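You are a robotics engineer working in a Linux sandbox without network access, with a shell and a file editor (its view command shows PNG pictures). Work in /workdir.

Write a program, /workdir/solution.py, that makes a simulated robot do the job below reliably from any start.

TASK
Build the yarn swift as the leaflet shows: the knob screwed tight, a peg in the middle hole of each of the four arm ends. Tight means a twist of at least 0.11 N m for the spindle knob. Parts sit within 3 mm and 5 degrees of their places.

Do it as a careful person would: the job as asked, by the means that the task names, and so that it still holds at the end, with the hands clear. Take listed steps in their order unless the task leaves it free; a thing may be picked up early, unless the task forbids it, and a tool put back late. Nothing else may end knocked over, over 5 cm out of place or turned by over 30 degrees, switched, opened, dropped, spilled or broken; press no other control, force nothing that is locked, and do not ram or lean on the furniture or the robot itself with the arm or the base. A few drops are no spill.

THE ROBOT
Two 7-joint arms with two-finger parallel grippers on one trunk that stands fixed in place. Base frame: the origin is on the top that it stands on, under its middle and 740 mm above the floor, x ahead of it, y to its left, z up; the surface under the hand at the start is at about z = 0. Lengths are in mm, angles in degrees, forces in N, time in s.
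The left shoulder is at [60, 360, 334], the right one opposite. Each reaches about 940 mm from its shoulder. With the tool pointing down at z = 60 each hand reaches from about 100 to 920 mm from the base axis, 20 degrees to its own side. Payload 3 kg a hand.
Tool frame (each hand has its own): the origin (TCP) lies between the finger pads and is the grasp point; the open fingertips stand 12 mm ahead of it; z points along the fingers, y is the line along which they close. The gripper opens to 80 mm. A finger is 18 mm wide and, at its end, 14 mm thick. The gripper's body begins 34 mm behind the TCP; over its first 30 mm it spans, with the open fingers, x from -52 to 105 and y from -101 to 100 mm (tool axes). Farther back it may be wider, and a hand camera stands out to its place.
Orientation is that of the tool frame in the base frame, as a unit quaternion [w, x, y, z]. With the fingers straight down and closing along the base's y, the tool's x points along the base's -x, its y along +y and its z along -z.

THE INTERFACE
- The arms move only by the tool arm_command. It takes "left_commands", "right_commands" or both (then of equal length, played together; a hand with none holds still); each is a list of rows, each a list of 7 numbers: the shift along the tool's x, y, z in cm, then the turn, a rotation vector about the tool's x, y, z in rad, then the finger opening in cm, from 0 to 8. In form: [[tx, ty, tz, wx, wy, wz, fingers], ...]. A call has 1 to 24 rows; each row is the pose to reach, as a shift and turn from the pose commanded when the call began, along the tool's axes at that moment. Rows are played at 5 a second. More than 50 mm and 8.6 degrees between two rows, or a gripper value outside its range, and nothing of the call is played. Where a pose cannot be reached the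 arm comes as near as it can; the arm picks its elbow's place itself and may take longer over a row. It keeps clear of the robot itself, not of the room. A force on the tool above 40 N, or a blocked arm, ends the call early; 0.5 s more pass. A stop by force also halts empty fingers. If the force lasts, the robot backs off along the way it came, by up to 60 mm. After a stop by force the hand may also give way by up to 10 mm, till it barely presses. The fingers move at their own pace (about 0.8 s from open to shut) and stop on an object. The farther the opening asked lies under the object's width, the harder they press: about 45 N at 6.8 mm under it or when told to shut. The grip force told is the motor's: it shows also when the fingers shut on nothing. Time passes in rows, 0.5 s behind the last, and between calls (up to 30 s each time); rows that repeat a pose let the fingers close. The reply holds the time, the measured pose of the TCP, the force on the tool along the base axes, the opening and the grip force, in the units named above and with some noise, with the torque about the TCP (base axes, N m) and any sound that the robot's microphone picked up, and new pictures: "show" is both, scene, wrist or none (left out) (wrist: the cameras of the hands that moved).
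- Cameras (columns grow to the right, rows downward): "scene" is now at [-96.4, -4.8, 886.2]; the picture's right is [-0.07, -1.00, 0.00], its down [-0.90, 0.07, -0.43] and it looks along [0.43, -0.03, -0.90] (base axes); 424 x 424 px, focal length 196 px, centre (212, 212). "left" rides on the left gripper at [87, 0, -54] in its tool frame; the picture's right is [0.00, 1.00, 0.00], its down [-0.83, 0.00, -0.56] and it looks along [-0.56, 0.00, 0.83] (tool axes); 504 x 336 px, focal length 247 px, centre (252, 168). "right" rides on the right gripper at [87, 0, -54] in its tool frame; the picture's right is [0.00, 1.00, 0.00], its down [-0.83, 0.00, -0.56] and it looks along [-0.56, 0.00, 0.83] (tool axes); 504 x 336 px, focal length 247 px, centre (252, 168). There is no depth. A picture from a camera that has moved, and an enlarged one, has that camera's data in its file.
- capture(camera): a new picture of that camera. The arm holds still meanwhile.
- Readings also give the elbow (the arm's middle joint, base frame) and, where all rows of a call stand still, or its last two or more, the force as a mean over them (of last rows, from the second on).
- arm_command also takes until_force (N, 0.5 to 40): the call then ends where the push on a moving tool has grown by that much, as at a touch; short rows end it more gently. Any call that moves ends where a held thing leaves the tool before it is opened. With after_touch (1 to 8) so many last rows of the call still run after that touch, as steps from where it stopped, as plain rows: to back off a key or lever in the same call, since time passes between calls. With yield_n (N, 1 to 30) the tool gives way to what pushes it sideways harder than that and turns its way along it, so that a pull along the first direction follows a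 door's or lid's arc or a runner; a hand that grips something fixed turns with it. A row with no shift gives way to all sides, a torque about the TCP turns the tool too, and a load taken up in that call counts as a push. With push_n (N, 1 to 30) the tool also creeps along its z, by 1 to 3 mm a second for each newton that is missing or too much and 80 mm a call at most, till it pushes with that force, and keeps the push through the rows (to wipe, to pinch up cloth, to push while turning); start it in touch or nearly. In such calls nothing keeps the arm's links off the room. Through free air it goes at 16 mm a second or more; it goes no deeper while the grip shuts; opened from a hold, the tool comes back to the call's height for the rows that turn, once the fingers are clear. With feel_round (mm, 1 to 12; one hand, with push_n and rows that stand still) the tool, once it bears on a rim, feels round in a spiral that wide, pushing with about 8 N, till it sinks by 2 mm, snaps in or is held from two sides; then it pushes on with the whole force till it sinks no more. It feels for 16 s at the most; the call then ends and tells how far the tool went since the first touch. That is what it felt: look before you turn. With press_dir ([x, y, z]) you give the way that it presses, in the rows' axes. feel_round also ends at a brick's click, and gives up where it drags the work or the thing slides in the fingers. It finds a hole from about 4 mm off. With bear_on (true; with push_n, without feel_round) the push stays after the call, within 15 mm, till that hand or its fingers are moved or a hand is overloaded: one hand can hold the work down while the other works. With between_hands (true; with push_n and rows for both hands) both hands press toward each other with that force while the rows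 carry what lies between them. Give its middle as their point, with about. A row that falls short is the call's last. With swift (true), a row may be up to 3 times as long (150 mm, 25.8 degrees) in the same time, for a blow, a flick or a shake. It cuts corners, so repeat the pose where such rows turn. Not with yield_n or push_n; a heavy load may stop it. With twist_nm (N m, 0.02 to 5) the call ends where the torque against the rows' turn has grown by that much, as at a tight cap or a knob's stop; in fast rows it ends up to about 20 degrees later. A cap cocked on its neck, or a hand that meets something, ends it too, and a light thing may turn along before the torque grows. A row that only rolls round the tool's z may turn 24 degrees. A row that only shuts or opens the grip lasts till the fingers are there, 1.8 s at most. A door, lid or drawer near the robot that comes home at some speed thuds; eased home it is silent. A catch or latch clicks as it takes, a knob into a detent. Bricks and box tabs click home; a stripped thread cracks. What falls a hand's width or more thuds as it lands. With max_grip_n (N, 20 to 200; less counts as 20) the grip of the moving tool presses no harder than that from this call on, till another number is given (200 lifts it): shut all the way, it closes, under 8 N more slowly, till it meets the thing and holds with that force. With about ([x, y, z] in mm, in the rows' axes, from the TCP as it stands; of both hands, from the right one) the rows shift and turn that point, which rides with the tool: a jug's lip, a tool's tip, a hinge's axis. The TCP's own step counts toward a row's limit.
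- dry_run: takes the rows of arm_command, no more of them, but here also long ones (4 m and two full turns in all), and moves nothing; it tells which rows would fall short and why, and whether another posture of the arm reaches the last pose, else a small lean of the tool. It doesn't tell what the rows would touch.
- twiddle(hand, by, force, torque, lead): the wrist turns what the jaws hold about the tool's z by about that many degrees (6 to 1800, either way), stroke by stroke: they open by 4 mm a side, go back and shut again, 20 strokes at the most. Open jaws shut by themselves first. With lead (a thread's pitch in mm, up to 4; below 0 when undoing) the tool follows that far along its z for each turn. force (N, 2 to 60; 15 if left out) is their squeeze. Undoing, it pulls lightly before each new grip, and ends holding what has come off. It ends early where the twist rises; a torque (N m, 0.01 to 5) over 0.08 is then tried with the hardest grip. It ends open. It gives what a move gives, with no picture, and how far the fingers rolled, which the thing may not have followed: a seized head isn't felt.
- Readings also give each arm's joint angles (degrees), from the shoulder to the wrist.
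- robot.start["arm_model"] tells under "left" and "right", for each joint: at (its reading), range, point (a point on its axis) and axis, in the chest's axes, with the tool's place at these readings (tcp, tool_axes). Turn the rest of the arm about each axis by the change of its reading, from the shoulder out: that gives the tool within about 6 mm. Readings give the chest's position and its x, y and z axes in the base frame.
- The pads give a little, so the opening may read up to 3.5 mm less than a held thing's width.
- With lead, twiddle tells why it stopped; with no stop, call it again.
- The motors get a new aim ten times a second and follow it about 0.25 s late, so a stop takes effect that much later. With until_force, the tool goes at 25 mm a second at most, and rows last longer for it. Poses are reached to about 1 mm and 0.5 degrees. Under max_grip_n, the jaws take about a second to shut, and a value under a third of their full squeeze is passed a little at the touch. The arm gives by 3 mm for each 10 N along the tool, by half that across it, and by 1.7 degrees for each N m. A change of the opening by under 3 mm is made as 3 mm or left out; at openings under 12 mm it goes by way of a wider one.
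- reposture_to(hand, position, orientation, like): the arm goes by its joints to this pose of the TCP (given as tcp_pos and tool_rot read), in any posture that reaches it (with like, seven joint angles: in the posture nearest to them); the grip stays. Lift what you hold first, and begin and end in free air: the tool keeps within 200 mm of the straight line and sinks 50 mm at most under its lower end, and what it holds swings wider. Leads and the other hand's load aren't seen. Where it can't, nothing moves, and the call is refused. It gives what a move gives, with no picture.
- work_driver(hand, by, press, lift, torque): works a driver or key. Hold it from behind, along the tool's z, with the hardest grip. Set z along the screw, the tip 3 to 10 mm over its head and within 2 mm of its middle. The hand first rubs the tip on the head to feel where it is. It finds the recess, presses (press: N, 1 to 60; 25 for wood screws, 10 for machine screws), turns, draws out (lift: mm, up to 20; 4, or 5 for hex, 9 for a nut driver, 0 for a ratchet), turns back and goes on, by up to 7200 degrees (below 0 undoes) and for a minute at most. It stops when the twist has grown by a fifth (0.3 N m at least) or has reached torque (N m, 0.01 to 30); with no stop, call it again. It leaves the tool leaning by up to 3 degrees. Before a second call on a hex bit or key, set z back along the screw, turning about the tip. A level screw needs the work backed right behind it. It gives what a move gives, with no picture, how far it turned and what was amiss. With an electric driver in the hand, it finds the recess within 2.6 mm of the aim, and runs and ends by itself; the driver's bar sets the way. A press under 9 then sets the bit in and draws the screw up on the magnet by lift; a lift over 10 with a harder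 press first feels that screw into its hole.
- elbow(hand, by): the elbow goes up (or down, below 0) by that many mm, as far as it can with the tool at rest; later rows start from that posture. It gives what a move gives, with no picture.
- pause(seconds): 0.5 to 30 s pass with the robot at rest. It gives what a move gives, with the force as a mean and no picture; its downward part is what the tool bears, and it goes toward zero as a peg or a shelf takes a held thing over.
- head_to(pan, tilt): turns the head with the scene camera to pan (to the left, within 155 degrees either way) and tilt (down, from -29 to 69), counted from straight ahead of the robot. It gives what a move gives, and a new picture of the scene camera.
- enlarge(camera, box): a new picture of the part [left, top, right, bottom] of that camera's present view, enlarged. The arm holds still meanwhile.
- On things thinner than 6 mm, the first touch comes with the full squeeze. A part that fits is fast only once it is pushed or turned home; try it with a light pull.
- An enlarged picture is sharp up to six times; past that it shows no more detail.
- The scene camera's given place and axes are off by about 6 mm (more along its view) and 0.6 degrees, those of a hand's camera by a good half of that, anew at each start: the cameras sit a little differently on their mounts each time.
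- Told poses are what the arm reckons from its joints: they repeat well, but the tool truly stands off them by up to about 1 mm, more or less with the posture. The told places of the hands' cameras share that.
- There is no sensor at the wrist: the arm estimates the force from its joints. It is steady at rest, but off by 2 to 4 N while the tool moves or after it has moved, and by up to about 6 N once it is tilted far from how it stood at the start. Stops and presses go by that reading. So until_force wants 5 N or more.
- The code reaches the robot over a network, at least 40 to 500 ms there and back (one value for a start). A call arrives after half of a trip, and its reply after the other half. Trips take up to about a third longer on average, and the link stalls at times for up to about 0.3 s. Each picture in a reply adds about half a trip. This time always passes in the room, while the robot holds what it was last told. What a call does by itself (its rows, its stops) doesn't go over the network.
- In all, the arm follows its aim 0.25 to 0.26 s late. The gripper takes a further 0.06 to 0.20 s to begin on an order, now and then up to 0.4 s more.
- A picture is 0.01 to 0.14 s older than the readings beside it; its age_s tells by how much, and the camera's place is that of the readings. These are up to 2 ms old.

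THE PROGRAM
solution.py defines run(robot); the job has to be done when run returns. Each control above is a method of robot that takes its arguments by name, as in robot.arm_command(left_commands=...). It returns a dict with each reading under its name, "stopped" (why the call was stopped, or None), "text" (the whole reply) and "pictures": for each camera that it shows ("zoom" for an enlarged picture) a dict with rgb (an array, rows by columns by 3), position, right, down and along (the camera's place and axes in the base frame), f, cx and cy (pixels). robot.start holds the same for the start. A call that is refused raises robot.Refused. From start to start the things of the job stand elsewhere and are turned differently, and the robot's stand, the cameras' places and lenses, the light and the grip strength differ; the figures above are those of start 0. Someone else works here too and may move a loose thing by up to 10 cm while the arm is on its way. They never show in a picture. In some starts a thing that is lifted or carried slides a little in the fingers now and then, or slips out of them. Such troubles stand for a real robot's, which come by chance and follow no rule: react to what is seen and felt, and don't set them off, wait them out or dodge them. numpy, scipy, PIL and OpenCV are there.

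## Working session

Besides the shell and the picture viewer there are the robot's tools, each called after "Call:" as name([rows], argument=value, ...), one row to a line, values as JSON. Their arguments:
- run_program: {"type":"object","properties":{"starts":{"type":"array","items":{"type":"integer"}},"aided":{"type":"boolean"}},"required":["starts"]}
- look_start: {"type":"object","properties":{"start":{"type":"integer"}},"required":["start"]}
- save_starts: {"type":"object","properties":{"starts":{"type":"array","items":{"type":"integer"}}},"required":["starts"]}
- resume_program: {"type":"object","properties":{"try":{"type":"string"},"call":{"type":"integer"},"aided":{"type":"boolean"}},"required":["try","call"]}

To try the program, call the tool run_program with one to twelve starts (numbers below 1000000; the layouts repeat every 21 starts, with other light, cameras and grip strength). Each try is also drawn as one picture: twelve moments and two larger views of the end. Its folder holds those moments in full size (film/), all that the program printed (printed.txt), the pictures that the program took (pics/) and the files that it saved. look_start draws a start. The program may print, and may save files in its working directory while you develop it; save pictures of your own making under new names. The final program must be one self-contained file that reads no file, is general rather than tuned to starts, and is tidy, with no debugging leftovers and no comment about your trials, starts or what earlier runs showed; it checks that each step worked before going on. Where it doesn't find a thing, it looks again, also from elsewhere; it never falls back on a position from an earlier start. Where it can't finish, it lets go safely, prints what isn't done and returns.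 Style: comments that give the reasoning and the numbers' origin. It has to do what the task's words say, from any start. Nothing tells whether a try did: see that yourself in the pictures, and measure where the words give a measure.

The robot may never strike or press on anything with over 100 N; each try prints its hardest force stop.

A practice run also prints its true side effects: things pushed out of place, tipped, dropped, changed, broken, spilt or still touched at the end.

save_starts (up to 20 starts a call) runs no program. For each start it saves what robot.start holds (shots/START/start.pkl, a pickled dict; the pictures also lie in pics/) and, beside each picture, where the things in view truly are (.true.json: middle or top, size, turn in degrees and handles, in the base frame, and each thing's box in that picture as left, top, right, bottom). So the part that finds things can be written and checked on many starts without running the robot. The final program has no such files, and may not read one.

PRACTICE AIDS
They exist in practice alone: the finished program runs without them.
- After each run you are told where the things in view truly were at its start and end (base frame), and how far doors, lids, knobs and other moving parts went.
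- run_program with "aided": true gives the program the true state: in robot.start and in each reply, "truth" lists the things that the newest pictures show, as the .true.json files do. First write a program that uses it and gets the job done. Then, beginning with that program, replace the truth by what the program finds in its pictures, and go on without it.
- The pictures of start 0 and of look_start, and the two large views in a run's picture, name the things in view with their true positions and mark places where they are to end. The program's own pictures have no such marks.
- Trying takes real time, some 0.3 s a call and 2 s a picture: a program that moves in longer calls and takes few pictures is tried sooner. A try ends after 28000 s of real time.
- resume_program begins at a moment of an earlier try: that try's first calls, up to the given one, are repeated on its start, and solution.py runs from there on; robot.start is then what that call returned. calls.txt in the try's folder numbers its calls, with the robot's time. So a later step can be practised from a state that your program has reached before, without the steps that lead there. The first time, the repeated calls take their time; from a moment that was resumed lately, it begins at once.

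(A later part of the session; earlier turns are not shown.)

```bash
cd /workdir; cat src/a_geom.py src/b_vision.py | head -c 29000
```

```text
"""Build the yarn swift that the leaflet shows.

The leaflet's order: foot with spindle, cross foot, spacer, washer, arm (notch up), arm (notch
down), washer, knob, four pegs in the middle holes; the arms stand at 45 degrees to the feet.

Every part has a small solid model. Its outline is fitted to the pictures: first to the head's
view of the bench, then from close by before a grip, and once more in the fingers before it is
put on. Grips and paths are chosen against a height map of what is on the bench.
Lengths are in mm, angles in degrees, poses are 4 x 4 matrices in the base frame.
"""
import collections
import contextlib
import functools
import itertools

import cv2
import numpy as np
from scipy import ndimage
from scipy.spatial.transform import Rotation

X, Y, Z = np.eye(3)


class Trouble(Exception):
    """A step failed in a way that a fresh look and another attempt may mend."""


# ---------------------------------------------------------------------------------------------
# Poses
# ---------------------------------------------------------------------------------------------

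def turn(axis, degrees):
    return cv2.Rodrigues(np.radians(degrees) * np.asarray(axis, float))[0]


def pose_of(position=(0, 0, 0), rotation=np.eye(3)):
    pose = np.eye(4)
    pose[:3, :3], pose[:3, 3] = rotation, position
    return pose


def inverse(pose):
    return pose_of(-pose[:3, :3].T @ pose[:3, 3], pose[:3, :3].T)


def carry(pose, points):
    return np.asarray(points, float) @ pose[:3, :3].T + pose[:3, 3]


def shifted(pose, shift):
    return pose_of(pose[:3, 3] + shift, pose[:3, :3])


def swung(pose, point, degrees):
    """The pose turned about the vertical through a point."""
    spin = turn(Z, degrees)
    return pose_of(point + spin @ (pose[:3, 3] - point), spin @ pose[:3, :3])


def unit(vectors):
    return vectors / np.maximum(np.linalg.norm(vectors, axis=-1, keepdims=True), 1e-9)


def wrap(degrees, period=360):
    return (degrees + period / 2) % period - period / 2


def heading(vector):
    return np.degrees(np.arctan2(vector[1], vector[0]))


def angle_between(a, b):
    return np.degrees(np.arccos(np.clip(unit(a) @ unit(b), -1, 1)))


def rotation_onto(a, b):
    """The least rotation that lays direction a along direction b."""
    return turn(unit(np.cross(a, b)), angle_between(a, b))


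def apart(a, b):
    """Distance between two poses."""
    return np.linalg.norm(a[:3, 3] - b[:3, 3])


def tool_rotation(yaw, pitch=0.0, roll=0.0):
    """Fingers down. At yaw 0 they close along y and the camera is on the robot's side; pitch
    leans the hand away from the camera's side, and at 34 the camera looks straight down."""
    return turn(Z, yaw) @ np.diag([-1.0, 1.0, -1.0]) @ turn(Y, pitch) @ turn(X, roll)


def tool_angles(pose):
    """Yaw, pitch and roll of a tool pose, as tool_rotation takes them."""
    upright = pose[:3, :3] @ np.diag([-1.0, 1.0, -1.0])
    yaw, pitch, roll = Rotation.from_matrix(upright).as_euler("ZYX", degrees=True)
    return np.array([yaw, pitch, -roll])


def steps(low, high, spacing):
    """Middles of equal steps, at most spacing long, from low to high."""
    count = max(1, int(np.ceil(abs(high - low) / spacing)))
    return low + (high - low) * (np.arange(count) + 0.5) / count


# ---------------------------------------------------------------------------------------------
# Solid models
# ---------------------------------------------------------------------------------------------

class Shape:
    """A rigid thing: convex solids (what it hides), edge samples (its outline in a picture) and
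    skin samples (its colour in a picture and the room that it takes)."""

    def __init__(self, name, colour=None):
        self.name, self.colour = name, colour
        self.solids = []                   # rows of outward normal and offset
        self.edges = np.zeros((0, 15))     # point, tangent, both faces' normals, sharp, trust, length
        self.skin = np.zeros((0, 6))       # point, normal

    def add_edges(self, points, tangents, near, far, length, sharp=True):
        columns = [np.broadcast_to(v, points.shape) for v in (points, tangents, near, far)]
        rows = np.hstack(columns + [np.tile([float(sharp), 1.0, length], (len(points), 1))])
        self.edges = np.vstack([self.edges, rows])

    def add_line(self, a, b, near, far, sharp=True):
        length = np.linalg.norm(b - a)
        along = steps(0, length, np.clip(length / 12, 2.0, 6.0))
        self.add_edges(a + np.outer(along, unit(b - a)), unit(b - a), near, far,
                       length / len(along), sharp)

    def add_skin(self, points, normals):
        rows = np.hstack([points, np.broadcast_to(normals, points.shape)])
        self.skin = np.vstack([self.skin, rows])

    def add_box(self, low, high, spacing=4.0):
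        low, high = np.array(low, float), np.array(high, float)
        self.solids.append(np.column_stack([np.vstack([np.eye(3), -np.eye(3)]), [*high, *-low]]))
        ticks = [np.linspace(a, b, int(np.ceil((b - a) / spacing)) + 1) for a, b in zip(low, high)]
        for axis, (sign, end) in itertools.product(range(3), ((-1, low), (1, high))):
            face = ticks[:axis] + [end[axis:axis + 1]] + ticks[axis + 1:]
            self.add_skin(np.stack(np.meshgrid(*face), -1).reshape(-1, 3), sign * np.eye(3)[axis])
        return self

    def add_prism(self, profile, width):
        """The edges of a profile (x, z; counter-clockwise) that is drawn out along y."""
        corners = np.array([(x, 0, z) for x, z in profile], float)
        following = np.roll(corners, -1, axis=0)
        normals = unit(np.cross(following - corners, Y)) * -1
        side = Y * width / 2
        for i, (a, b) in enumerate(zip(corners, following)):
            self.add_line(a - side, a + side, normals[i - 1], normals[i])
            for sign in (-1, 1):
                self.add_line(a + sign * side, b + sign * side, normals[i], sign * Y)
        return self

    def add_hole(self, x, z, radius, normal):
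        out = circle(16)
        self.add_edges([x, 0, z] + radius * out, np.cross(Z, out), normal, normal, radius / 2)
        return self

    def add_round(self, profile, sides=40):
        """A profile (radius, z; from the bottom up) turned about z, with so many sides."""
        corners, flats = circle(sides), circle(sides, 0.5)
        inset = np.cos(np.pi / sides)
        rings = [(0.0, profile[0][1])] + list(profile) + [(0.0, profile[-1][1])]
        below = None
        for (r0, z0), (r1, z1) in zip(rings, rings[1:]):
            normals = unit(flats * (z1 - z0) + Z * (r0 - r1))
            if below is not None:
                for part in steps(0, 1, sides / 40):
                    rim = r0 * (corners + part * (np.roll(corners, -1, axis=0) - corners)) + Z * z0
                    keep = slice(None, None, 2 if r0 < 6 else 1)
                    self.add_edges(rim[keep], np.cross(Z, flats)[keep], below[keep], normals[keep],
                                   2 * np.pi * r0 * keep.step / 40)
            below = normals
            for part in steps(0, 1, 4 / np.hypot(r1 - r0, z1 - z0)):
                radius = r0 + part * (r1 - r0)
                out = circle(int(1.6 * radius) + 3)
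                self.add_skin(radius * out + Z * (z0 + part * (z1 - z0)),
                              unit(out * (z1 - z0) + Z * (r0 - r1)))
            if z1 > z0:
                offsets = normals[:, 2] * z0 + np.hypot(*normals[0, :2]) * r0 * inset
                self.solids.append(np.vstack([np.column_stack([normals, offsets])[::sides // 20 or 1],
                                              [[0, 0, 1, z1], [0, 0, -1, -z0]]]))
                for i, corner in enumerate(corners):
                    self.add_line(r0 * corner + Z * z0, r1 * corner + Z * z1,
                                  normals[i - 1], normals[i], sharp=False)
        return self

    def depth_inside(self, points):
        """How deep points (in this shape's frame) lie in it; negative outside."""
        return np.max([np.min(planes[:, 3] - points @ planes[:, :3].T, axis=1)
                       for planes in self.solids], axis=0)

    def hides(self, points, eye, margin):
        """Which points (in this shape's frame) lie behind it, if it is grown by margin."""
        hidden = np.zeros(len(points), bool)
        for planes in self.solids:
            outside = points @ planes[:, :3].T - planes[:, 3] - margin
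            rate = (eye - points) @ planes[:, :3].T
            crossing = -outside / np.where(np.abs(rate) < 1e-9, 1e-9, rate)
            enters = np.where(rate < -1e-9, crossing, 0).max(axis=1)
            leaves = np.where(rate < -1e-9, 1, crossing).min(axis=1)
            hidden |= np.maximum(enters, 0) < np.minimum(leaves, 1)
        return hidden


def circle(count, phase=0.0):
    angles = 2 * np.pi * (np.arange(count) + phase) / count
    return np.column_stack([np.cos(angles), np.sin(angles), np.zeros(count)])


def notched_bar(name, colour, length, width, height, notch):
    """A bar along x with its half-lap notch on top; the origin is its middle."""
    l, w, h, n = length / 2, width / 2, height / 2, notch / 2
    bar = Shape(name, colour)
    bar.add_box((-l, -w, -h), (-n, w, h)).add_box((n, -w, -h), (l, w, h))
    bar.add_box((-n - 1, -w, -h), (n + 1, w, 0))
    bar.add_prism([(-l, -h), (l, -h), (l, h), (n, h), (n, 0), (-n, 0), (-n, h), (-l, h)], width)
    # The notch's corners are rounded off, so that they show up to a millimetre off.
    bar.edges[np.abs(np.abs(bar.edges[:, 0]) - n) < 0.01, 13] = 0.15
    # The long edges say nothing about where along its length the bar lies.
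    bar.edges[(np.abs(bar.edges[:, 3]) > 0.99) & (np.abs(bar.edges[:, 1]) > w - 0.01), 14] *= 0.3
    return bar


def block(name, colour, length, width, height, spacing):
    l, w, h = length / 2, width / 2, height / 2
    box = Shape(name, colour).add_box((-l, -w, -h), (l, w, h), spacing)
    return box.add_prism([(-l, -h), (l, -h), (l, h), (-l, h)], width)


# The kit's sizes, measured in close pictures and between the fingers.
BASE = notched_bar("foot with spindle", "brown", 260, 34, 22, 35)
BASE.add_round([(4, 0), (4, 99), (3, 100)])
FOOT = notched_bar("cross foot", "brown", 260, 34, 22, 35)
FOOT.add_hole(0, 0, 4.5, Z).add_hole(0, -11, 4.5, -Z)
ARM = notched_bar("arm", "wood", 400, 28, 18, 29)
ARM.add_hole(0, 0, 4.5, Z).add_hole(0, -9, 4.5, -Z)
for _x, _up in itertools.product((-185, -155, -125, 125, 155, 185), (-1, 1)):
    ARM.add_hole(_x, 9 * _up, 4.8, _up * Z)
SPACER = Shape("spacer", "brown").add_round([(15.85, -20), (15.85, 20)])
SPACER.add_hole(0, 20, 4.4, Z).add_hole(0, -20, 4.4, -Z)
WASHER = Shape("washer", "white").add_round([(19, -4), (19, 4)])
WASHER.edges[:, 12] = 0      # white on white, its rims show only against the background
WASHER.add_hole(0, 4, 4.4, Z).add_hole(0, -4, 4.4, -Z)
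KNOB = Shape("knob", "black").add_round([(17, -4), (17, 7.5)], sides=10)      # under a low dome
KNOB.add_round([(9.5, -10.5), (9.5, -4)]).add_hole(0, -10.5, 4, -Z)
PEG = Shape("peg", "teal").add_round([(4.3, -50.5), (4.3, -34.5), (7.5, -34.5), (7.5, 38),
                                      (9.5, 42), (9.5, 46), (5, 50.5)])
BOARD = block("board", "plain", 880, 300, 11, spacing=20)
RACK = block("peg rack", "wood", 226, 30, 20, spacing=4)
LEAFLET = block("leaflet", "plain", 420, 3, 304, spacing=6)      # the panel of its stand
BOARD_TOP = 11.0

# How a thing can lie: its rotation, the height of its middle over the ground, and after how much
# of a turn about the vertical it looks the same (0: always). The usual way comes first.
UPRIGHT, FLIPPED, SIDEWAYS = np.eye(3), turn(X, 180), turn(X, 90)
RESTS = {
    RACK: [(UPRIGHT, 10, 180)],
    LEAFLET: [(turn(X, 29.5), 133, 360)],
    BASE: [(UPRIGHT, 11, 180)],
    FOOT: [(FLIPPED, 11, 180), (UPRIGHT, 11, 180), (SIDEWAYS, 17, 360)],
    ARM: [(UPRIGHT, 9, 180), (FLIPPED, 9, 180), (SIDEWAYS, 14, 360)],
    SPACER: [(UPRIGHT, 20, 0), (SIDEWAYS, 16, 180)],
    WASHER: [(UPRIGHT, 4, 0)],
    KNOB: [(UPRIGHT, 10.5, 36), (FLIPPED, 10.5, 36), (SIDEWAYS, 16.2, 360)],
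    PEG: [(UPRIGHT, 54.5, 0), (SIDEWAYS, 8.5, 360)],      # upright, it stands in the rack
}


LENS, CAMERA_LEAN = np.array([87.0, 0.0, -54.0]), 34.0      # the hand camera, in the tool frame


def finger_boxes(opening):
    """Corners of the boxes that hold the two fingers, in the tool frame."""
    for sign in (-1, 1):
        for x, near, far, back, front in ((9, 0, 14, -6, 12), (10, 4, 21, -20, -6),
                                          (11, 8, 28, -34, -20)):
            low, high = sorted((sign * (opening / 2 + near), sign * (opening / 2 + far)))
            yield (-x, low, back), (x, high, front)


@functools.cache
def hand_points(opening):
    """Points on the hand in its tool frame, from the data sheet and the head's pictures of it."""
    hand = Shape("hand")
    for low, high in finger_boxes(opening):
        hand.add_box(low, high, spacing=5)
    hand.add_box((-18, -103, -44), (18, 103, -34), spacing=6)      # palm
    hand.add_box((-27, -103, -56), (27, 103, -44), spacing=7)
    hand.add_box((-33, -103, -112), (33, 103, -56), spacing=10)
    hand.add_box((-55, -16, -88), (-29, 16, -45), spacing=7)       # plug housing
    hand.add_box((29, -15, -106), (76, 15, -70), spacing=8)        # camera stalk
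    hand.add_box((-55, -55, -260), (55, 55, -112), spacing=25)     # wrist
    camera = Shape("camera").add_box((-16, -15, -30), (16, 15, 0), spacing=6)
    lens = pose_of(LENS, turn(Y, -CAMERA_LEAN))
    return np.unique(np.vstack([hand.skin[:, :3], carry(lens, camera.skin[:, :3])]), axis=0)


# ---------------------------------------------------------------------------------------------
# Pictures
# ---------------------------------------------------------------------------------------------

GAMMA = 2.2      # a pixel's value to this power is the light that it got


def ramp(values, low, high):
    return np.clip((values - low) / (high - low), 0, 1)


class Picture:
    """A picture with its camera, and the maps that the search for parts works on."""

    def __init__(self, shot, correction=np.eye(4), tool=None, opening=0.0):
        self.rgb = np.asarray(shot["rgb"], np.float32)
        self.f, self.centre = shot["f"], np.array([shot["cx"], shot["cy"]]) - 0.5
        axes = np.column_stack([shot["right"], shot["down"], shot["along"]])
        self.told = pose_of(shot["position"], Rotation.from_matrix(axes).as_matrix())
        self.camera = self.told @ correction
        self.smooth = cv2.GaussianBlur(self.rgb, (0, 0), 0.8)
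        self.light = cv2.GaussianBlur(self.rgb ** GAMMA, (0, 0), 0.8)
        # Most pixels lie on plain faces, so the median slope is the grain's.
        self.grain = float(np.median(np.linalg.norm(np.diff(self.smooth, axis=1), axis=2))) + 0.3
        self.maps = {}
        # Pixels that tell nothing about the bench: the frame's border and the hand's own fingers.
        self.open = np.pad(np.ones(np.subtract(self.rgb.shape[:2], 6), np.uint8), 3)
        if tool is not None:
            for low, high in finger_boxes(opening):
                corners = list(itertools.product(*zip(np.subtract(low, 2), np.add(high, 2))))
                pixels = np.rint(self.project(carry(tool, corners))[0]).astype(np.int32)
                cv2.fillConvexPoly(self.open, cv2.convexHull(pixels), 0)

    @property
    def eye(self):
        return self.camera[:3, 3]

    def project(self, points):
        """Pixels and depths of points."""
        local = (points - self.eye) @ self.camera[:3, :3]
        depth = np.maximum(local[..., 2], 1.0)
        return self.centre + self.f * local[..., :2] / depth[..., None], depth

    def back_project(self, pixels, height):
        rays = np.column_stack([(pixels - self.centre) / self.f, np.ones(len(pixels))])
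        rays = rays @ self.camera[:3, :3].T
        return self.eye + rays * ((height - self.eye[2]) / np.minimum(rays[:, 2], -1e-3))[:, None]

    def box_around(self, points):
        """Left, top, right and bottom of the part of the frame that shows some points."""
        pixels = np.clip(self.project(points)[0], 0, self.open.shape[::-1])
        return [float(value) for value in (*pixels.min(axis=0), *pixels.max(axis=0))]

    def cells(self, pixels):
        """Row and column of pixels; those outside the frame land on its border."""
        rows, columns = self.open.shape
        return (np.clip(pixels[..., 1] + 0.5, 0, rows - 1).astype(int),
                np.clip(pixels[..., 0] + 0.5, 0, columns - 1).astype(int))

    def shows(self, points):
        return self.open[self.cells(self.project(points)[0])] > 0

    def unhidden(self, points, others):
        """Which points lie behind none of the other things."""
        free = np.ones(len(points), bool)
        for shape, pose in others:
            back = inverse(pose)
            free[free] = ~shape.hides(carry(back, points[free]), carry(back, self.eye), 0.6)
        return free

    def outline(self, shape, pose, others=()):
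        """The edge samples of a thing that face the camera: their points, their outward normals
        in the picture, whether they border on the background, and how far to trust them."""
        eye = carry(inverse(pose), self.eye)
        rays = eye - shape.edges[:, :3]
        near = np.einsum("ij,ij->i", rays, shape.edges[:, 6:9]) > 0
        far = np.einsum("ij,ij->i", rays, shape.edges[:, 9:12]) > 0
        seen = (near != far) | (near & (shape.edges[:, 12] > 0))
        seen[seen] = ~shape.hides(shape.edges[seen, :3], eye, -0.35)
        seen[seen] = self.unhidden(carry(pose, shape.edges[seen, :3]), others)
        edges, border = shape.edges[seen], (near != far)[seen]
        points = carry(pose, edges[:, :3])
        pixels, depth = self.project(points)
        along = self.project(points + 0.1 * edges[:, 3:6] @ pose[:3, :3].T)[0] - pixels
        normals = unit(along[:, ::-1] * [1, -1])
        outward = (edges[:, 6:9] + edges[:, 9:12]) @ pose[:3, :3].T
        flip = np.einsum("ij,ij->i", self.project(points + 0.1 * outward)[0] - pixels, normals) < 0
        normals[flip] *= -1
        extent = np.linalg.norm(along, axis=1) * depth / (0.1 * self.f)
        return points, normals, border, edges[:, 13] * extent, edges[:, 14] * extent

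    def share(self, shape, pose, others=()):
        """How much of a thing's outline is in sight."""
        points, _, _, _, weight = self.outline(shape, pose, others)
        return weight @ self.shows(points) / max(self.outline(shape, pose)[4].sum(), 1e-9)

    def faces(self, shape, pose, others=(), count=60):
        """Some points on the faces that a thing turns to the camera."""
        eye = carry(inverse(pose), self.eye)
        facing = np.einsum("ij,ij->i", unit(eye - shape.skin[:, :3]), shape.skin[:, 3:]) > 0.45
        skin = shape.skin[facing]
        skin = skin[np.linspace(0, len(skin) - 1, min(count, len(skin))).astype(int)]
        points = carry(pose, 0.97 * skin[:, :3] - 1.0 * skin[:, 3:])
        return points[self.unhidden(carry(pose, skin[:, :3] + skin[:, 3:]), others)]

    def edge_offsets(self, pixels, normals, reach):
        """How far along each normal (pixels) the picture has its edge, and how clear that is."""
        offsets = span(reach + 2.5, 0.5)
        line = pixels[:, None] + offsets[:, None] * normals[:, None]
        along = (normals[:, ::-1] * [1, -1])[:, None]
        light = sum(cv2.remap(self.light, np.float32(line + side * along), None, cv2.INTER_CUBIC,
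                              borderMode=cv2.BORDER_REPLICATE) for side in (-1.5, 0.0, 1.5)) / 3
        tone = np.maximum(light, 0) ** (1 / GAMMA)
        tone, light = (np.linalg.norm(v[:, 2:] - v[:, :-2], axis=2) for v in (tone, light))
        offsets, inner = offsets[1:-1], tone[:, 3:-3]
        peaks = np.where((inner > tone[:, 2:-4]) & (inner >= tone[:, 4:-2]), inner, 0)
        clear = peaks ** 4 / (peaks ** 4 + (2.3 * self.grain) ** 4)
        rows = np.arange(len(pixels))
        chosen = np.argmax(clear * peaks ** 0.3 * np.exp(-(offsets[3:-3] / reach) ** 2), axis=1)
        # The lens blurs light, not tone values: the true edge is where the light changes fastest.
        best = chosen + 1 + light[rows[:, None], chosen[:, None] + np.arange(1, 6)].argmax(axis=1)
        left, middle, right = (light[rows, best + side] for side in (-1, 0, 1))
        bend = np.minimum(left - 2 * middle + right, -1e-6)
        return offsets[best] + 0.25 * np.clip((left - right) / bend, -1, 1), clear[rows, chosen]

    def edge_map(self, blur):
        """Edge direction as a doubled angle; its length is 1 at any clear edge, dim or bright."""
        if "edges" not in self.maps:
            gx, gy = (cv2.Sobel(self.smooth, cv2.CV_32F, *d, scale=0.125) for d in ((1, 0), (0, 1)))
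            xx, xy, yy = (cv2.GaussianBlur(v.sum(axis=2), (0, 0), 0.8)
                          for v in (gx * gx, gx * gy, gy * gy))
            floor = (2 * self.grain) ** 2 + (0.04 * self.smooth.mean(axis=2)) ** 2
            self.maps["edges"] = np.dstack([xx - yy, 2 * xy]) / (xx + yy + floor)[..., None]
        if ("edges", blur) not in self.maps:
            # An edge is about four pixels wide; blurring thins it out by this gain.
            gain = max(1.0, np.hypot(blur, 1.6) / 1.8)
            wide = gain * cv2.GaussianBlur(self.maps["edges"], (0, 0), blur)
            self.maps["edges", blur] = wide / np.maximum(1, np.linalg.norm(wide, axis=2))[..., None]
        return self.maps["edges", blur]

    def likeness(self, colour, blur=0.0):
        """How much each pixel looks like a colour of the kit, from 0 to 1."""
        if "colours" not in self.maps:
            self.maps["colours"] = self.colours()
        if (colour, blur) not in self.maps:
            plain = self.maps["colours"][colour].astype(np.float32)
            self.maps[colour, blur] = cv2.GaussianBlur(plain, (0, 0), blur) if blur else plain
        return self.maps[colour, blur]

    def colours(self):
        """Ratios of the channels hardly change in shadow. Against the grey board, log(R/G) and
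        log(G/B) are about 0.35 and 0.2 on the brown wood, 0.24 and 0.37 on the light wood (arms,
        rack and table), -0.6 and 0.1 on the pegs and near zero on the washers and the knob."""
        red, green, blue = np.moveaxis(np.log(cv2.GaussianBlur(self.rgb, (0, 0), 1.0) + 6), 2, 0)
        redness, yellowness = red - green, green - blue
        greyish = (np.hypot(redness, yellowness) < 0.16) & (self.open > 0)
        if greyish.mean() > 0.1:       # take the camera's cast off
            redness = redness - np.median(redness[greyish])
            yellowness = yellowness - np.median(yellowness[greyish])
        plain = ramp(np.hypot(redness - 0.03, yellowness - 0.04), 0.21, 0.13)
        vivid = ramp(redness + yellowness, 0.85, 1.0)
        wood = ramp(yellowness, 0.12, 0.2) * ramp(yellowness - redness, -0.05, 0.0) * (1 - vivid)
        brown = ramp(redness, 0.08, 0.2) * ramp(redness - yellowness, 0.0, 0.05) * (1 - vivid)
        # Light and dark count against the surroundings, with the table put level with the board.
        level = np.clip((green - 0.38 * wood + 0.4 * brown) * 40, 0, 255).astype(np.uint8)
        small = cv2.resize(level, None, fx=50 / self.f, fy=50 / self.f, interpolation=cv2.INTER_AREA)
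        light = green - cv2.resize(cv2.medianBlur(small, 15), level.shape[::-1]) / 40
        return {"wood": wood, "brown": brown, "teal": ramp(-redness, 0.15, 0.35),
                "white": plain * ramp(light, 0.15, 0.35), "black": plain * ramp(-light, 0.05, 0.3),
                "plain": plain, "vivid": vivid}


def stitched(tiles):
    """One shot out of several enlargements of the same view."""
    f = min(tile["f"] for tile in tiles)
    corners = np.array([(np.array(corner) - (tile["cx"], tile["cy"])) * f / tile["f"]
                        for tile in tiles for corner in ((0, 0), tile["rgb"].shape[1::-1])])
    centre = -corners.min(axis=0)
    columns, rows = (corners.max(axis=0) + centre).astype(int)
    rgb = np.zeros((rows, columns, 3), np.uint8)
    for tile in tiles:
        scale = f / tile["f"]
        offset = centre - scale * np.array([tile["cx"], tile["cy"]]) + (scale - 1) / 2
        cv2.warpAffine(np.asarray(tile["rgb"], np.uint8), np.column_stack([scale * np.eye(2), offset]),
                       (int(columns), int(rows)), rgb, cv2.INTER_LINEAR, cv2.BORDER_TRANSPARENT)
    return dict(tiles[0], rgb=rgb, f=f, cx=centre[0], cy=centre[1])


# ---------------------------------------------------------------------------------------------
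# Fitting a model to pictures
# ---------------------------------------------------------------------------------------------

def edge_equations(picture, shape, pose, others, reach):
    """Per edge sample: its point, how its pixel moves along the normal per mm of the point, how
    far the picture's edge is off, and a weight."""
    points, normals, _, trust, _ = picture.outline(shape, pose, others)
    shown = picture.shows(points)
    points, normals, trust = points[shown], normals[shown], trust[shown]
    if not len(points):
        return points, points, np.zeros(0), np.zeros(0)
    pixels, depth = picture.project(points)
    offsets, clear = picture.edge_offsets(pixels, normals, reach)
    lean = np.einsum("ij,ij->i", normals, pixels - picture.centre)
    rates = np.column_stack([picture.f * normals, -lean]) / depth[:, None] @ picture.camera[:3, :3].T
    return points, rates, offsets, clear * trust


def solve(jacobian, offsets, clear, reach, spread, drift):
    """One robust least-squares step. spread is each unknown's prior deviation and drift how far it
    has already left its prior. Errors along an edge go together, so all samples count as about
    40 separate ones of half a pixel."""
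    prior = 1 / np.maximum(spread, 1e-5) ** 2
    step = np.zeros(len(spread))
    for scale in (0.6, 0.4, 0.3, 0.3):
        misfit = (offsets - jacobian @ step) / (scale * reach)
        weights = clear / (1 + misfit ** 2) ** 2 * min(1, 40 / max(clear.sum(), 1)) / 0.25
        weighted = jacobian.T * weights
        step = np.linalg.solve(weighted @ jacobian + np.diag(prior), weighted @ offsets - prior * drift)
    return step


def nudged(pose, step, axes=np.eye(3)):
    return pose_of(pose[:3, 3] + axes @ step[:3], cv2.Rodrigues(axes @ step[3:6])[0] @ pose[:3, :3])


def deviations(shift, tilt):
    return np.concatenate([np.broadcast_to(shift, 3), np.radians(np.broadcast_to(tilt, 3))])


def refine(pictures, shape, pose, spread, others=(), axes=np.eye(3), reaches=(5, 3, 2, 2)):
    """Pull a nearly right pose onto the pictures' edges. spread is along and about the axes."""
    drift = np.zeros(6)
    for reach in reaches:
        parts = [edge_equations(picture, shape, pose, others, reach) for picture in pictures]
        points, rates, offsets, clear = (np.concatenate(column) for column in zip(*parts))
        jacobian = np.hstack([rates @ axes, np.cross(points - pose[:3, 3], rates) @ axes])
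        step = solve(jacobian, offsets, clear, reach, spread, drift)
        pose, drift = nudged(pose, step, axes), drift + step
    return pose


def calibrate(pictures, shape, poses):
    """How a hand camera truly sits on its mount, from views of one thing at rest; poses are that
    thing's poses as each view has it. Returns the correction and the thing's pose."""
    # The data sheet gives 3 to 4 mm and 0.35 degrees for the mount; these priors are twice that.
    spread = np.concatenate([deviations((30, 30, 2), (0.3, 0.3, 5)), deviations(7, 0.7)])
    pose, correction, drift = poses[0], np.eye(4), np.zeros(12)
    for round_, reach in enumerate((20, 6, 3, 2, 2, 2)):
        columns = []
        for picture, own in zip(pictures, poses):
            if round_:
                points, rates, offsets, clear = edge_equations(picture, shape, pose, (), reach)
            else:
                # The first step goes by the separate fits, since the views are still far apart.
                seen, rates, offsets, clear = edge_equations(picture, shape, own, (), 2)
                points = carry(pose @ inverse(own), seen)
                offsets = offsets + np.einsum("ij,ij->i", rates, seen - points)
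            axes = picture.camera[:3, :3]
            jacobian = np.hstack([rates, np.cross(points - pose[:3, 3], rates), -rates @ axes,
                                  -np.cross(points - picture.eye, rates) @ axes])
            columns.append((jacobian, offsets, clear))
        jacobian, offsets, clear = (np.concatenate(column) for column in zip(*columns))
        step = solve(jacobian, offsets, clear, reach, spread * np.sqrt(len(pictures)), drift)
        pose, drift = nudged(pose, step[:6]), drift + step
        correction = correction @ nudged(np.eye(4), step[6:])
        for picture in pictures:
            picture.camera = picture.told @ correction
    return correction, pose


def match(picture, shape, rotation, spots, slack, ot
```

```bash
cd /workdir; cat src/a_geom.py src/b_vision.py | tail -c +29001; cat src/c_bench.py
```

```text
hers=(), count=110, by_colour=True):
    """How well the thing would fit the picture at each of the spots, from 0 to 1, if it may be
    off by about slack mm. The spots must be close enough together to share one outline."""
    middle = spots.mean(axis=0)
    pose = pose_of(middle, rotation)
    points, normals, border, _, _ = picture.outline(shape, pose, others)
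    if len(points) < 8:
        return np.zeros(len(spots))
    some = np.linspace(0, len(points) - 1, min(count, len(points))).astype(int)
    points, normals, border = points[some], normals[some], border[some]
    scale = picture.f / picture.project(middle)[1]
    blur = round(2 ** (np.rint(2 * np.log2(np.clip(slack * scale, 0.5, 16))) / 2), 2)
    moves = (spots - middle)[:, None]

    def mean_of(values, cells):
        # At least a third of the thing has to be in sight for a full score.
        shown = picture.open[cells]
        total = np.sum(values * shown, axis=1)
        return total / np.maximum(shown.sum(axis=1), 0.35 * max(shown.shape[1], 1))

    pixels = picture.project(points + moves)[0]
    cells = picture.cells(pixels)
    doubled = np.column_stack([normals[:, 0] ** 2 - normals[:, 1] ** 2, 2 * normals.prod(axis=1)])
    edges = mean_of(np.einsum("nij,ij->ni", picture.edge_map(blur)[cells], doubled), cells)
    if not by_colour:
        return edges
    likeness = picture.likeness(shape.colour, blur / 2)
    cells = picture.cells(picture.project(picture.faces(shape, pose, others) + moves)[0])
    inside = mean_of(likeness[cells], cells)
    cells = picture.cells(pixels[:, border] + normals[border] * (3 * scale + blur + 1))
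    outside = mean_of(likeness[cells], cells)
    return np.minimum(1, 1.4 * inside) * (0.7 * edges + 0.3 * np.maximum(inside - outside, 0))


def hits(picture, shape, pose, others=()):
    """For each visible edge sample, whether it lies on a clear edge (0 to 1), and its weight."""
    points, normals, _, _, weight = picture.outline(shape, pose, others)
    shown = picture.shows(points)
    if shown.sum() < 12:
        return np.zeros(0), np.zeros(0)
    pixels, depth = picture.project(points[shown])
    offsets, clear = picture.edge_offsets(pixels, normals[shown], 3)
    return clear * np.exp(-(offsets / (1.2 + 0.25 * picture.f / depth)) ** 4), weight[shown]


def support(pictures, shape, pose, others=()):
    """The share of a thing's visible outline that lies on clear edges. The worst picture counts,
    so that a thing which moved between the pictures has little."""
    tallies = [hits(picture, shape, pose, others) for picture in pictures]
    return min((np.average(hit, weights=weight) for hit, weight in tallies if len(hit)), default=0.0)


def likeliest(pictures, shape, poses, others=()):
    """Of several poses of one thing, the one with most edges found less edges missing."""
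    def evidence(pose):
        return sum((hit - 0.5) @ weight for hit, weight in
                   (hits(picture, shape, pose, others) for picture in pictures))
    return max(poses, key=evidence)


def colour_share(pictures, shape, pose, others=()):
    """How much of a thing's visible faces has its colour."""
    values = []
    for picture in pictures:
        cells = picture.cells(picture.project(picture.faces(shape, pose, others))[0])
        values.extend(picture.likeness(shape.colour)[cells][picture.open[cells] > 0])
    return np.mean(values) if values else 0.0


def quality(pictures, shape, pose, others=()):
    """From 0 to 1: a thing that truly is there gets 0.7 or more, a wrong guess under 0.5."""
    colour = min(1.0, (3.0 if shape is KNOB else 1.6) * colour_share(pictures, shape, pose, others))
    return support(pictures, shape, pose, others) * colour


def grid(*axes):
    return np.stack(np.meshgrid(*axes, indexing="ij"), -1).reshape(-1, len(axes))


def span(half, spacing):
    count = int(round(half / spacing))
    return spacing * np.arange(-count, count + 1)


def yaw_step(shape, rotation, slack):
    """The turn about the vertical that moves a thing's ends by twice the slack."""
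    radius = np.hypot(*(shape.skin[:, :3] @ rotation.T)[:, :2].T).max()
    return np.degrees(2 * slack / radius)


def home_in(pictures, shape, pose, within, slack, others=(), turning=1.0, height=1.0):
    """Fit a thing that lies flat within some mm of a pose, first on a grid and then by its edges.
    turning scales the search in yaw; height is the doubt about its height."""
    spots = pose[:3, 3] + grid(span(within, 1.4 * slack), span(within, 1.4 * slack), [0])
    step = min(yaw_step(shape, pose[:3, :3], slack), 9)
    rotations = [turn(Z, yaw) @ pose[:3, :3]
                 for yaw in span(turning * min(yaw_step(shape, pose[:3, :3], within) / 2, 18), step)]
    spread = deviations((8, 8, height), (0.3 * height, 0.3 * height, 5 if turning else 0))
    return best_fit(pictures, shape, rotations, spots, slack, spread, others)


def best_fit(pictures, shape, rotations, spots, slack, spread, others=(), axes=np.eye(3)):
    """Try a thing at the spots in each rotation, pull the three best onto the edges (a shadow or
    a second edge may match nearly as well as the thing itself) and take the likeliest."""
    found = []
    for rotation in rotations:
        scores = sum(match(p, shape, rotation, spots, slack, others, by_colour=False) for p in pictures)
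        found += [(scores[i], pose_of(spots[i], rotation)) for i in np.argsort(-scores)[:15]]
    reach = np.clip(2 * slack * pictures[0].f / pictures[0].project(spots[0])[1], 4, 12)
    poses = [refine(pictures, shape, pose, spread, others, axes, (reach, 0.6 * reach, 2, 2))
             for pose in spaced_out(found, 2.5 * slack, 3)]
    return likeliest(pictures, shape, poses, others)


def spaced_out(found, distance, count):
    """The best of some scored poses, none closer than distance to a better one."""
    kept = []
    for _, pose in sorted(found, key=first, reverse=True):
        if len(kept) < count and all(apart(pose, other) > distance for other in kept):
            kept.append(pose)
    return kept


def first(pair):
    return pair[0]


def candidates(picture, shape, rest, places, slack):
    """The likeliest poses, best first, of a thing that lies in one way on one of the places
    (points on the ground, 2 * slack apart)."""
    rotation, height, period = rest
    spots = places + Z * height
    pixels, depth = picture.project(spots)
    cells = picture.cells(pixels)
    shown = picture.open[cells] > 0
    if not shown.any():
        return []
    distance = np.median(depth[shown])
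    blur = float(np.ceil(6 * picture.f / distance))
    likely = shown & (picture.likeness(shape.colour, blur)[cells] > 0.25)
    if shape.colour == "wood":      # the table has this colour too, but no edges
        busy = cv2.GaussianBlur(np.linalg.norm(picture.edge_map(1.0), axis=2), (0, 0), 2 * blur)
        likely &= busy[cells] > 0.12
    spots = spots[likely]
    yaws = steps(0, period, min(yaw_step(shape, rotation, slack), 18)) if period else [0]
    patches = np.floor(spots[:, :2] / (0.3 * distance)) @ [1, 1000]
    found = []
    for patch, yaw in itertools.product(np.unique(patches), yaws):
        group, turned = spots[patches == patch], turn(Z, yaw) @ rotation
        scores = match(picture, shape, turned, group, slack, count=70)
        found += [(scores[i], pose_of(group[i], turned)) for i in np.argsort(-scores)[:12]]
    return spaced_out([pair for pair in found if pair[0] > 0.12], 4 * slack, 12)


# ---------------------------------------------------------------------------------------------
# What is on the bench
# ---------------------------------------------------------------------------------------------

BENCH_X, BENCH_Y = (130, 750), (-720, 720)      # as much of the table as the hands can work on
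FOUND = 0.6                                     # the least quality that counts as a sighting
KIT = [LEAFLET, BASE, FOOT, ARM, ARM, PEG, PEG, PEG, PEG, RACK, SPACER, WASHER, WASHER, KNOB]
FIXTURES = (LEAFLET, RACK)
SLIDING = deviations((3, 3, 0), (0, 0, 3))      # how far a thing may be off if its height is known


class Thing:
    """A thing and where it was last seen. One that is held or mounted rides with its carrier."""

    def __init__(self, shape):
        self.shape = shape
        self.forget()

    def __iter__(self):
        return iter((self.shape, self.pose))

    @property
    def pose(self):
        return self.local if self.carrier is None else self.carrier.pose @ self.local

    @property
    def position(self):
        return self.pose[:3, 3]

    def put(self, pose, carrier=None):
        self.local = pose if carrier is None else inverse(carrier.pose) @ pose
        self.carrier, self.lost = carrier, False

    def forget(self):
        self.local, self.carrier, self.lost = pose_of(-1000 * Z), None, True


class Bench:
    """The things as they were last seen."""

    def __init__(self):
        self.board = None
        self.things = [Thing(shape) for shape in KIT]
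        self.base = self.things[KIT.index(BASE)]
        self.clutter = np.zeros((0, 3))      # the top of whatever else lies there

    def loose(self, *shapes):
        return [thing for thing in self.things
                if thing.shape in shapes and thing.carrier is None and not thing.lost]

    def lost(self):
        return [thing for thing in self.things if thing.lost]

    def besides(self, *these):
        return [thing for thing in self.things if thing not in these and not thing.lost]

    def on_board(self, points, margin=0.0):
        """Which points are over the board, by at least margin from its edge."""
        if self.board is None:
            return np.zeros(len(points), bool)
        corner = BOARD.skin[:, :2].max(axis=0) - margin
        return np.all(np.abs(carry(inverse(self.board), points)[:, :2]) < corner, axis=1)

    def ground(self, points):
        return BOARD_TOP * self.on_board(points)

    def places(self, spacing, around=None, within=0.0):
        """Points on the ground: all over the bench, or within some mm of a point."""
        points = grid(np.arange(*BENCH_X, spacing), np.arange(*BENCH_Y, spacing), [0.0])
        if around is not None:
            points = points[np.hypot(*(points - around)[:, :2].T) < within]
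        return points + np.outer(self.ground(points), Z)

    def find_board(self, picture):
        """The board is the grey oblong on the table. Its edges alone would mislead, since the bars
        lie along them."""
        cell, found = 3.0, []
        size = tuple(int(length / cell) | 1 for length in 2 * BOARD.skin[:, 1::-1].max(axis=0))
        for yaw in 90 + span(12, 0.75):
            spots = grid(span(720, cell), span(240, cell), [BOARD_TOP]) @ turn(Z, yaw).T + 500 * X
            cells = picture.cells(picture.project(spots)[0])
            grey = (picture.likeness("plain")[cells] * picture.open[cells]).reshape(len(span(720, cell)), -1)
            share = cv2.blur(grey, size, borderType=cv2.BORDER_CONSTANT).ravel()
            found.append((share.max(), pose_of(spots[share.argmax()] * [1, 1, 0.5], turn(Z, yaw))))
        share, pose = max(found, key=first)
        if share < 0.5:
            raise Trouble("the board is not to be seen")
        self.board = pose

    def refit_board(self, pictures, shift, yaw):
        pictures = [picture for picture in pictures if picture.share(BOARD, self.board, self.besides()) > 0.1]
        if pictures:
            self.board = refine(pictures, BOARD, self.board, deviations((shift, shift, 0), (0, 0, yaw)),
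                                self.besides(), reaches=(8, 5, 3, 2))

    def levelled(self, pictures, shape, pose, others):
        """A thing that seems within 3 mm and 3 degrees of lying flat on the ground does lie so."""
        floor = self.ground(pose[None, :3, 3])[0]
        for rotation, height, _ in RESTS[shape]:
            up = pose[:3, :3] @ rotation[2]
            if angle_between(up, Z) < 3 and abs(pose[2, 3] - floor - height) < 3:
                flat = pose_of([*pose[:2, 3], floor + height], rotation_onto(up, Z) @ pose[:3, :3])
                return refine(pictures, shape, flat, SLIDING, others, reaches=(4, 3, 2))
        return pose

    def lie(self, pictures, shape, pose, others, within, height):
        """Fit a thing near a pose. A bar's outline is much the same on any of its faces, so each
        is tried, and an arm's holes also match when it is one hole off."""
        poses = [home_in(pictures, shape, pose, within, max(1.5, within / 6), others,
                         0 if is_round(shape, pose) else 1, height)]
        if shape is ARM:
            poses += [home_in(pictures, shape, shifted(poses[0], off * poses[0][:3, 0]), 3, 1.5,
                              others, 0.5, height) for off in (-60, -30, 30, 60)]
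        if shape in (FOOT, ARM):
            best = likeliest(pictures, shape, poses, others)
            middle, yaw = best[:3, 3], heading(best[:3, 0])
            floor = middle[2] - np.abs(best[2, 1:3]) @ shape.skin[:, 1:3].max(axis=0)
            for rotation, over, period in RESTS[shape]:
                for extra in range(0, period, 180):
                    guess = pose_of([*middle[:2], floor + over], turn(Z, yaw + extra) @ rotation)
                    poses.append(home_in(pictures, shape, guess, 4, 1.5, others, 0.5, height))
        return likeliest(pictures, shape, poses, others)

    def lean(self, pictures, shape, pose, others):
        """Fit a thing that may be propped up on the board's edge or on another thing."""
        if shape in (FOOT, ARM, PEG):
            along = pose[:3, 2 if shape is PEG else 0]
            tilts = [turn(unit(np.cross(along, Z)), a) for a in (-18, -11, -5, 5, 11, 18)]
            tilts += [turn(along, a) for a in (-25, 25)]
        else:
            tilts = [turn(axis, a) for axis in circle(8) for a in (18, 36)]
        fits = []
        for tilt, lift in [(tilt, 0) for tilt in tilts] + [(np.eye(3), 10), (np.eye(3), 21)]:
            guess = pose_of(pose[:3, 3], tilt @ pose[:3, :3])
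            points = carry(guess, shape.skin[:, :3])
            lowest = points[points[:, 2].argmin()][None]
            guess = shifted(guess, Z * (self.ground(lowest)[0] + lift - lowest[0, 2]))
            spots = guess[:3, 3] + grid(span(12, 3), span(12, 3), [0])
            scores = sum(match(p, shape, guess[:3, :3], spots, 2, others) for p in pictures)
            fits.append((scores.max(), pose_of(spots[scores.argmax()], guess[:3, :3])))
        poses = [refine(pictures, shape, guess, deviations((8, 8, 4), 12), others,
                        reaches=(8, 5, 4, 3, 2, 2))
                 for _, guess in sorted(fits, key=first, reverse=True)[:4]]
        return likeliest(pictures, shape, poses, others)

    def search(self, picture, shape, count, others, around=None, within=0.0, height=1.0):
        """Up to count poses of things of a shape in a picture, the best first."""
        slack = 8.0 if shape is LEAFLET else 3.5
        places, found, doubtful = self.places(2 * slack, around, within), [], []

        def known():
            return list(others) + [(shape, pose) for _, pose in found]

        def offer(pose):
            score = quality([picture], shape, pose, known())
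            if score > FOUND and is_plain(picture, shape, pose, known()):
                found.append((score, pose))
            else:
                doubtful.append((score, pose))

        for rest in RESTS[shape][:1 if shape in (FOOT, ARM) else None]:
            for pose in candidates(picture, shape, rest, places, slack)[:count + 4]:
                if sum(score > 0.75 for score, _ in found) < count and is_free(shape, pose, known()):
                    offer(self.lie([picture], shape, pose, known(), 2.5 * slack, height))
        for score, pose in sorted(doubtful, key=first, reverse=True)[:3]:
            if len(found) < count and score > 0.25 and is_free(shape, pose, known()):
                offer(self.lean([picture], shape, pose, known()))
        return [pose for _, pose in sorted(found, key=first, reverse=True)[:count]]

    def take_stock(self, picture, height=1.0):
        """Search a picture for the things that are lost."""
        for shape in dict.fromkeys(thing.shape for thing in self.lost()):
            lost = [thing for thing in self.lost() if thing.shape is shape]
            pegs = [peg.position for peg in self.loose(PEG)]
            # The rack has the arms' colour and no holes to be seen: it is sought under the pegs.
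            near = (np.median(pegs, axis=0), 120) if shape is RACK and pegs else (None, 0)
            for pose in self.search(picture, shape, len(lost), self.besides(), *near, height):
                thing = min(lost, key=lambda thing: apart(thing.pose, pose))
                thing.put(pose)
                lost.remove(thing)

    def refit(self, pictures, thing, thorough=False):
        """Bring a loose thing's pose up to date and tell whether it was seen. If it plainly is
        not there, it counts as lost."""
        shape, others = thing.shape, self.besides(thing)
        shares = [picture.share(shape, thing.pose, others) for picture in pictures]
        pictures = [picture for picture, share in zip(pictures, shares) if share > 0.35]
        if not pictures:
            thing.lost = thorough
            return False
        pose = refine(pictures, shape, thing.pose, deviations((5, 5, 1), (0.4, 0.4, 3)), others)
        score = quality(pictures, shape, pose, others)
        if thorough or score < 0.8:
            flat = home_in(pictures, shape, thing.pose, 15, 2.5, others, not is_round(shape, pose))
            pose = likeliest(pictures, shape, [pose, flat], others)
            score = quality(pictures, shape, pose, others)
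        if thorough and (score < 0.8 or shape in (WASHER, KNOB)):
            poses = [pose, self.lie(pictures, shape, pose, others, 4, 1.0)]
            leaning = self.lean(pictures, shape, pose, others)
            # A free fit always matches a little better; a true lean is plainly another pose.
            if angle_between(leaning[:3, 2], pose[:3, 2]) > 4 or apart(leaning, pose) > 3:
                poses.append(leaning)
            pose = likeliest(pictures, shape, poses, others)
            score = quality(pictures, shape, pose, others)
        if score > FOUND:
            thing.put(self.levelled(pictures, shape, pose, others))
        elif shape not in FIXTURES and (thorough or max(shares) > 0.7):
            thing.lost = True
        return score > FOUND

    def refresh(self, pictures, wanted=None):
        """Bring everything that some hand pictures show up to date, the wanted thing with care.
        Tells whether that was where it was expected."""
        self.refit_board(pictures, 1.0, 0.05)
        seen = [thing for thing in self.loose(*KIT)
                if thing is not self.base and self.refit(pictures, thing, thing is wanted)]
        self.take_stock(pictures[-1])
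        return wanted in seen

    def note_clutter(self, picture):
        """Cloth of a strong colour lies beside the kit. It is taken as a heap up to 75 mm high."""
        vivid = cv2.morphologyEx(np.uint8(picture.likeness("vivid", 2.0) > 0.5), cv2.MORPH_OPEN,
                                 np.ones((9, 9), np.uint8))
        inside = cv2.distanceTransform(vivid, cv2.DIST_L2, 3)
        pixels = np.argwhere(vivid[::2, ::2])[:, ::-1] * 2
        points = picture.back_project(pixels, 15.0)
        points[:, 2] = np.minimum(75, 20 + 2 * inside[pixels[:, 1], pixels[:, 0]])
        self.clutter = points[~self.on_board(points, -10) & (points[:, 0] < BENCH_X[1])]


def is_free(shape, pose, others):
    """Two things can't be in one place."""
    core = carry(pose, 0.8 * shape.skin[::3, :3])
    return all(np.mean(other.depth_inside(carry(inverse(where), core)) > -2) <= 0.3
               for other, where in others)


def is_plain(picture, shape, pose, others):
    """A few edges that peep out behind another thing may well be that thing's own."""
    return is_free(shape, pose, others) and picture.share(shape, pose, others) > 0.4


def is_round(shape, pose):
    """Whether a thing looks the same however it is turned about the vertical."""
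    return shape in (SPACER, WASHER, PEG) and abs(pose[2, 2]) > 0.9


class Room:
    """A height map of the bench with some of its things, to keep the hand clear of them."""

    CELL, CORNER, SIZE = 2.0, np.array([-100, -900]), (550, 900)

    def __init__(self, bench, things):
        points = np.vstack([bench.clutter] + [carry(pose, shape.skin[:, :3]) for shape, pose in things])
        self.top = np.full(self.SIZE, -100, np.float32)
        np.maximum.at(self.top, self.cells(points), points[:, 2])
        # Fingertips may come within a millimetre of the ground, but stay 3 mm off the board's edge.
        middles = grid(*map(np.arange, self.SIZE), [0]) * self.CELL + [*self.CORNER, 0]
        self.floor = (1 + BOARD_TOP * bench.on_board(middles, -3)).reshape(self.SIZE)
        self.levels = {}

    def cells(self, points):
        cells = np.rint((points[..., :2] - self.CORNER) / self.CELL).astype(int)
        return tuple(np.moveaxis(np.clip(cells, 0, np.subtract(self.SIZE, 1)), -1, 0))

    def cover(self, point, radius):
        """Take a disc round a point as occupied, up to that point's height."""
        row, column = map(int, self.cells(point))
        disc = cv2.circle(self.top.copy(), (column, row), int(radius / self.CELL), float(point[2]), -1)
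        self.top, self.levels = np.maximum(self.top, disc), {}

    def lift(self, points, margin):
        """By how much points would have to rise to clear everything by a margin."""
        if margin not in self.levels:
            size = 2 * int(np.ceil(margin / self.CELL)) + 1
            disc = cv2.getStructuringElement(cv2.MORPH_ELLIPSE, (size, size))
            self.levels[margin] = np.maximum(cv2.dilate(self.top, disc) + margin, self.floor)
        return np.max(self.levels[margin][self.cells(points)] - points[:, 2])

    def over_floor(self, points):
        return np.min(points[:, 2] - self.floor[self.cells(points)])

    def crowding(self, points):
        """A cost for how close points come to things: nothing at 16 mm, endless under 2 mm."""
        cost = 0.0
        for margin, more in ((16, 1.0), (10, 2.0), (6, 6.0), (4, 10.0), (2, np.inf)):
            if self.lift(points, margin) <= 0.01:
                break
            cost += more
        return cost

    def gaps(self):
        """For each cell, how far it is from the nearest thing."""
        return self.CELL * ndimage.distance_transform_edt(self.top < 0)
```

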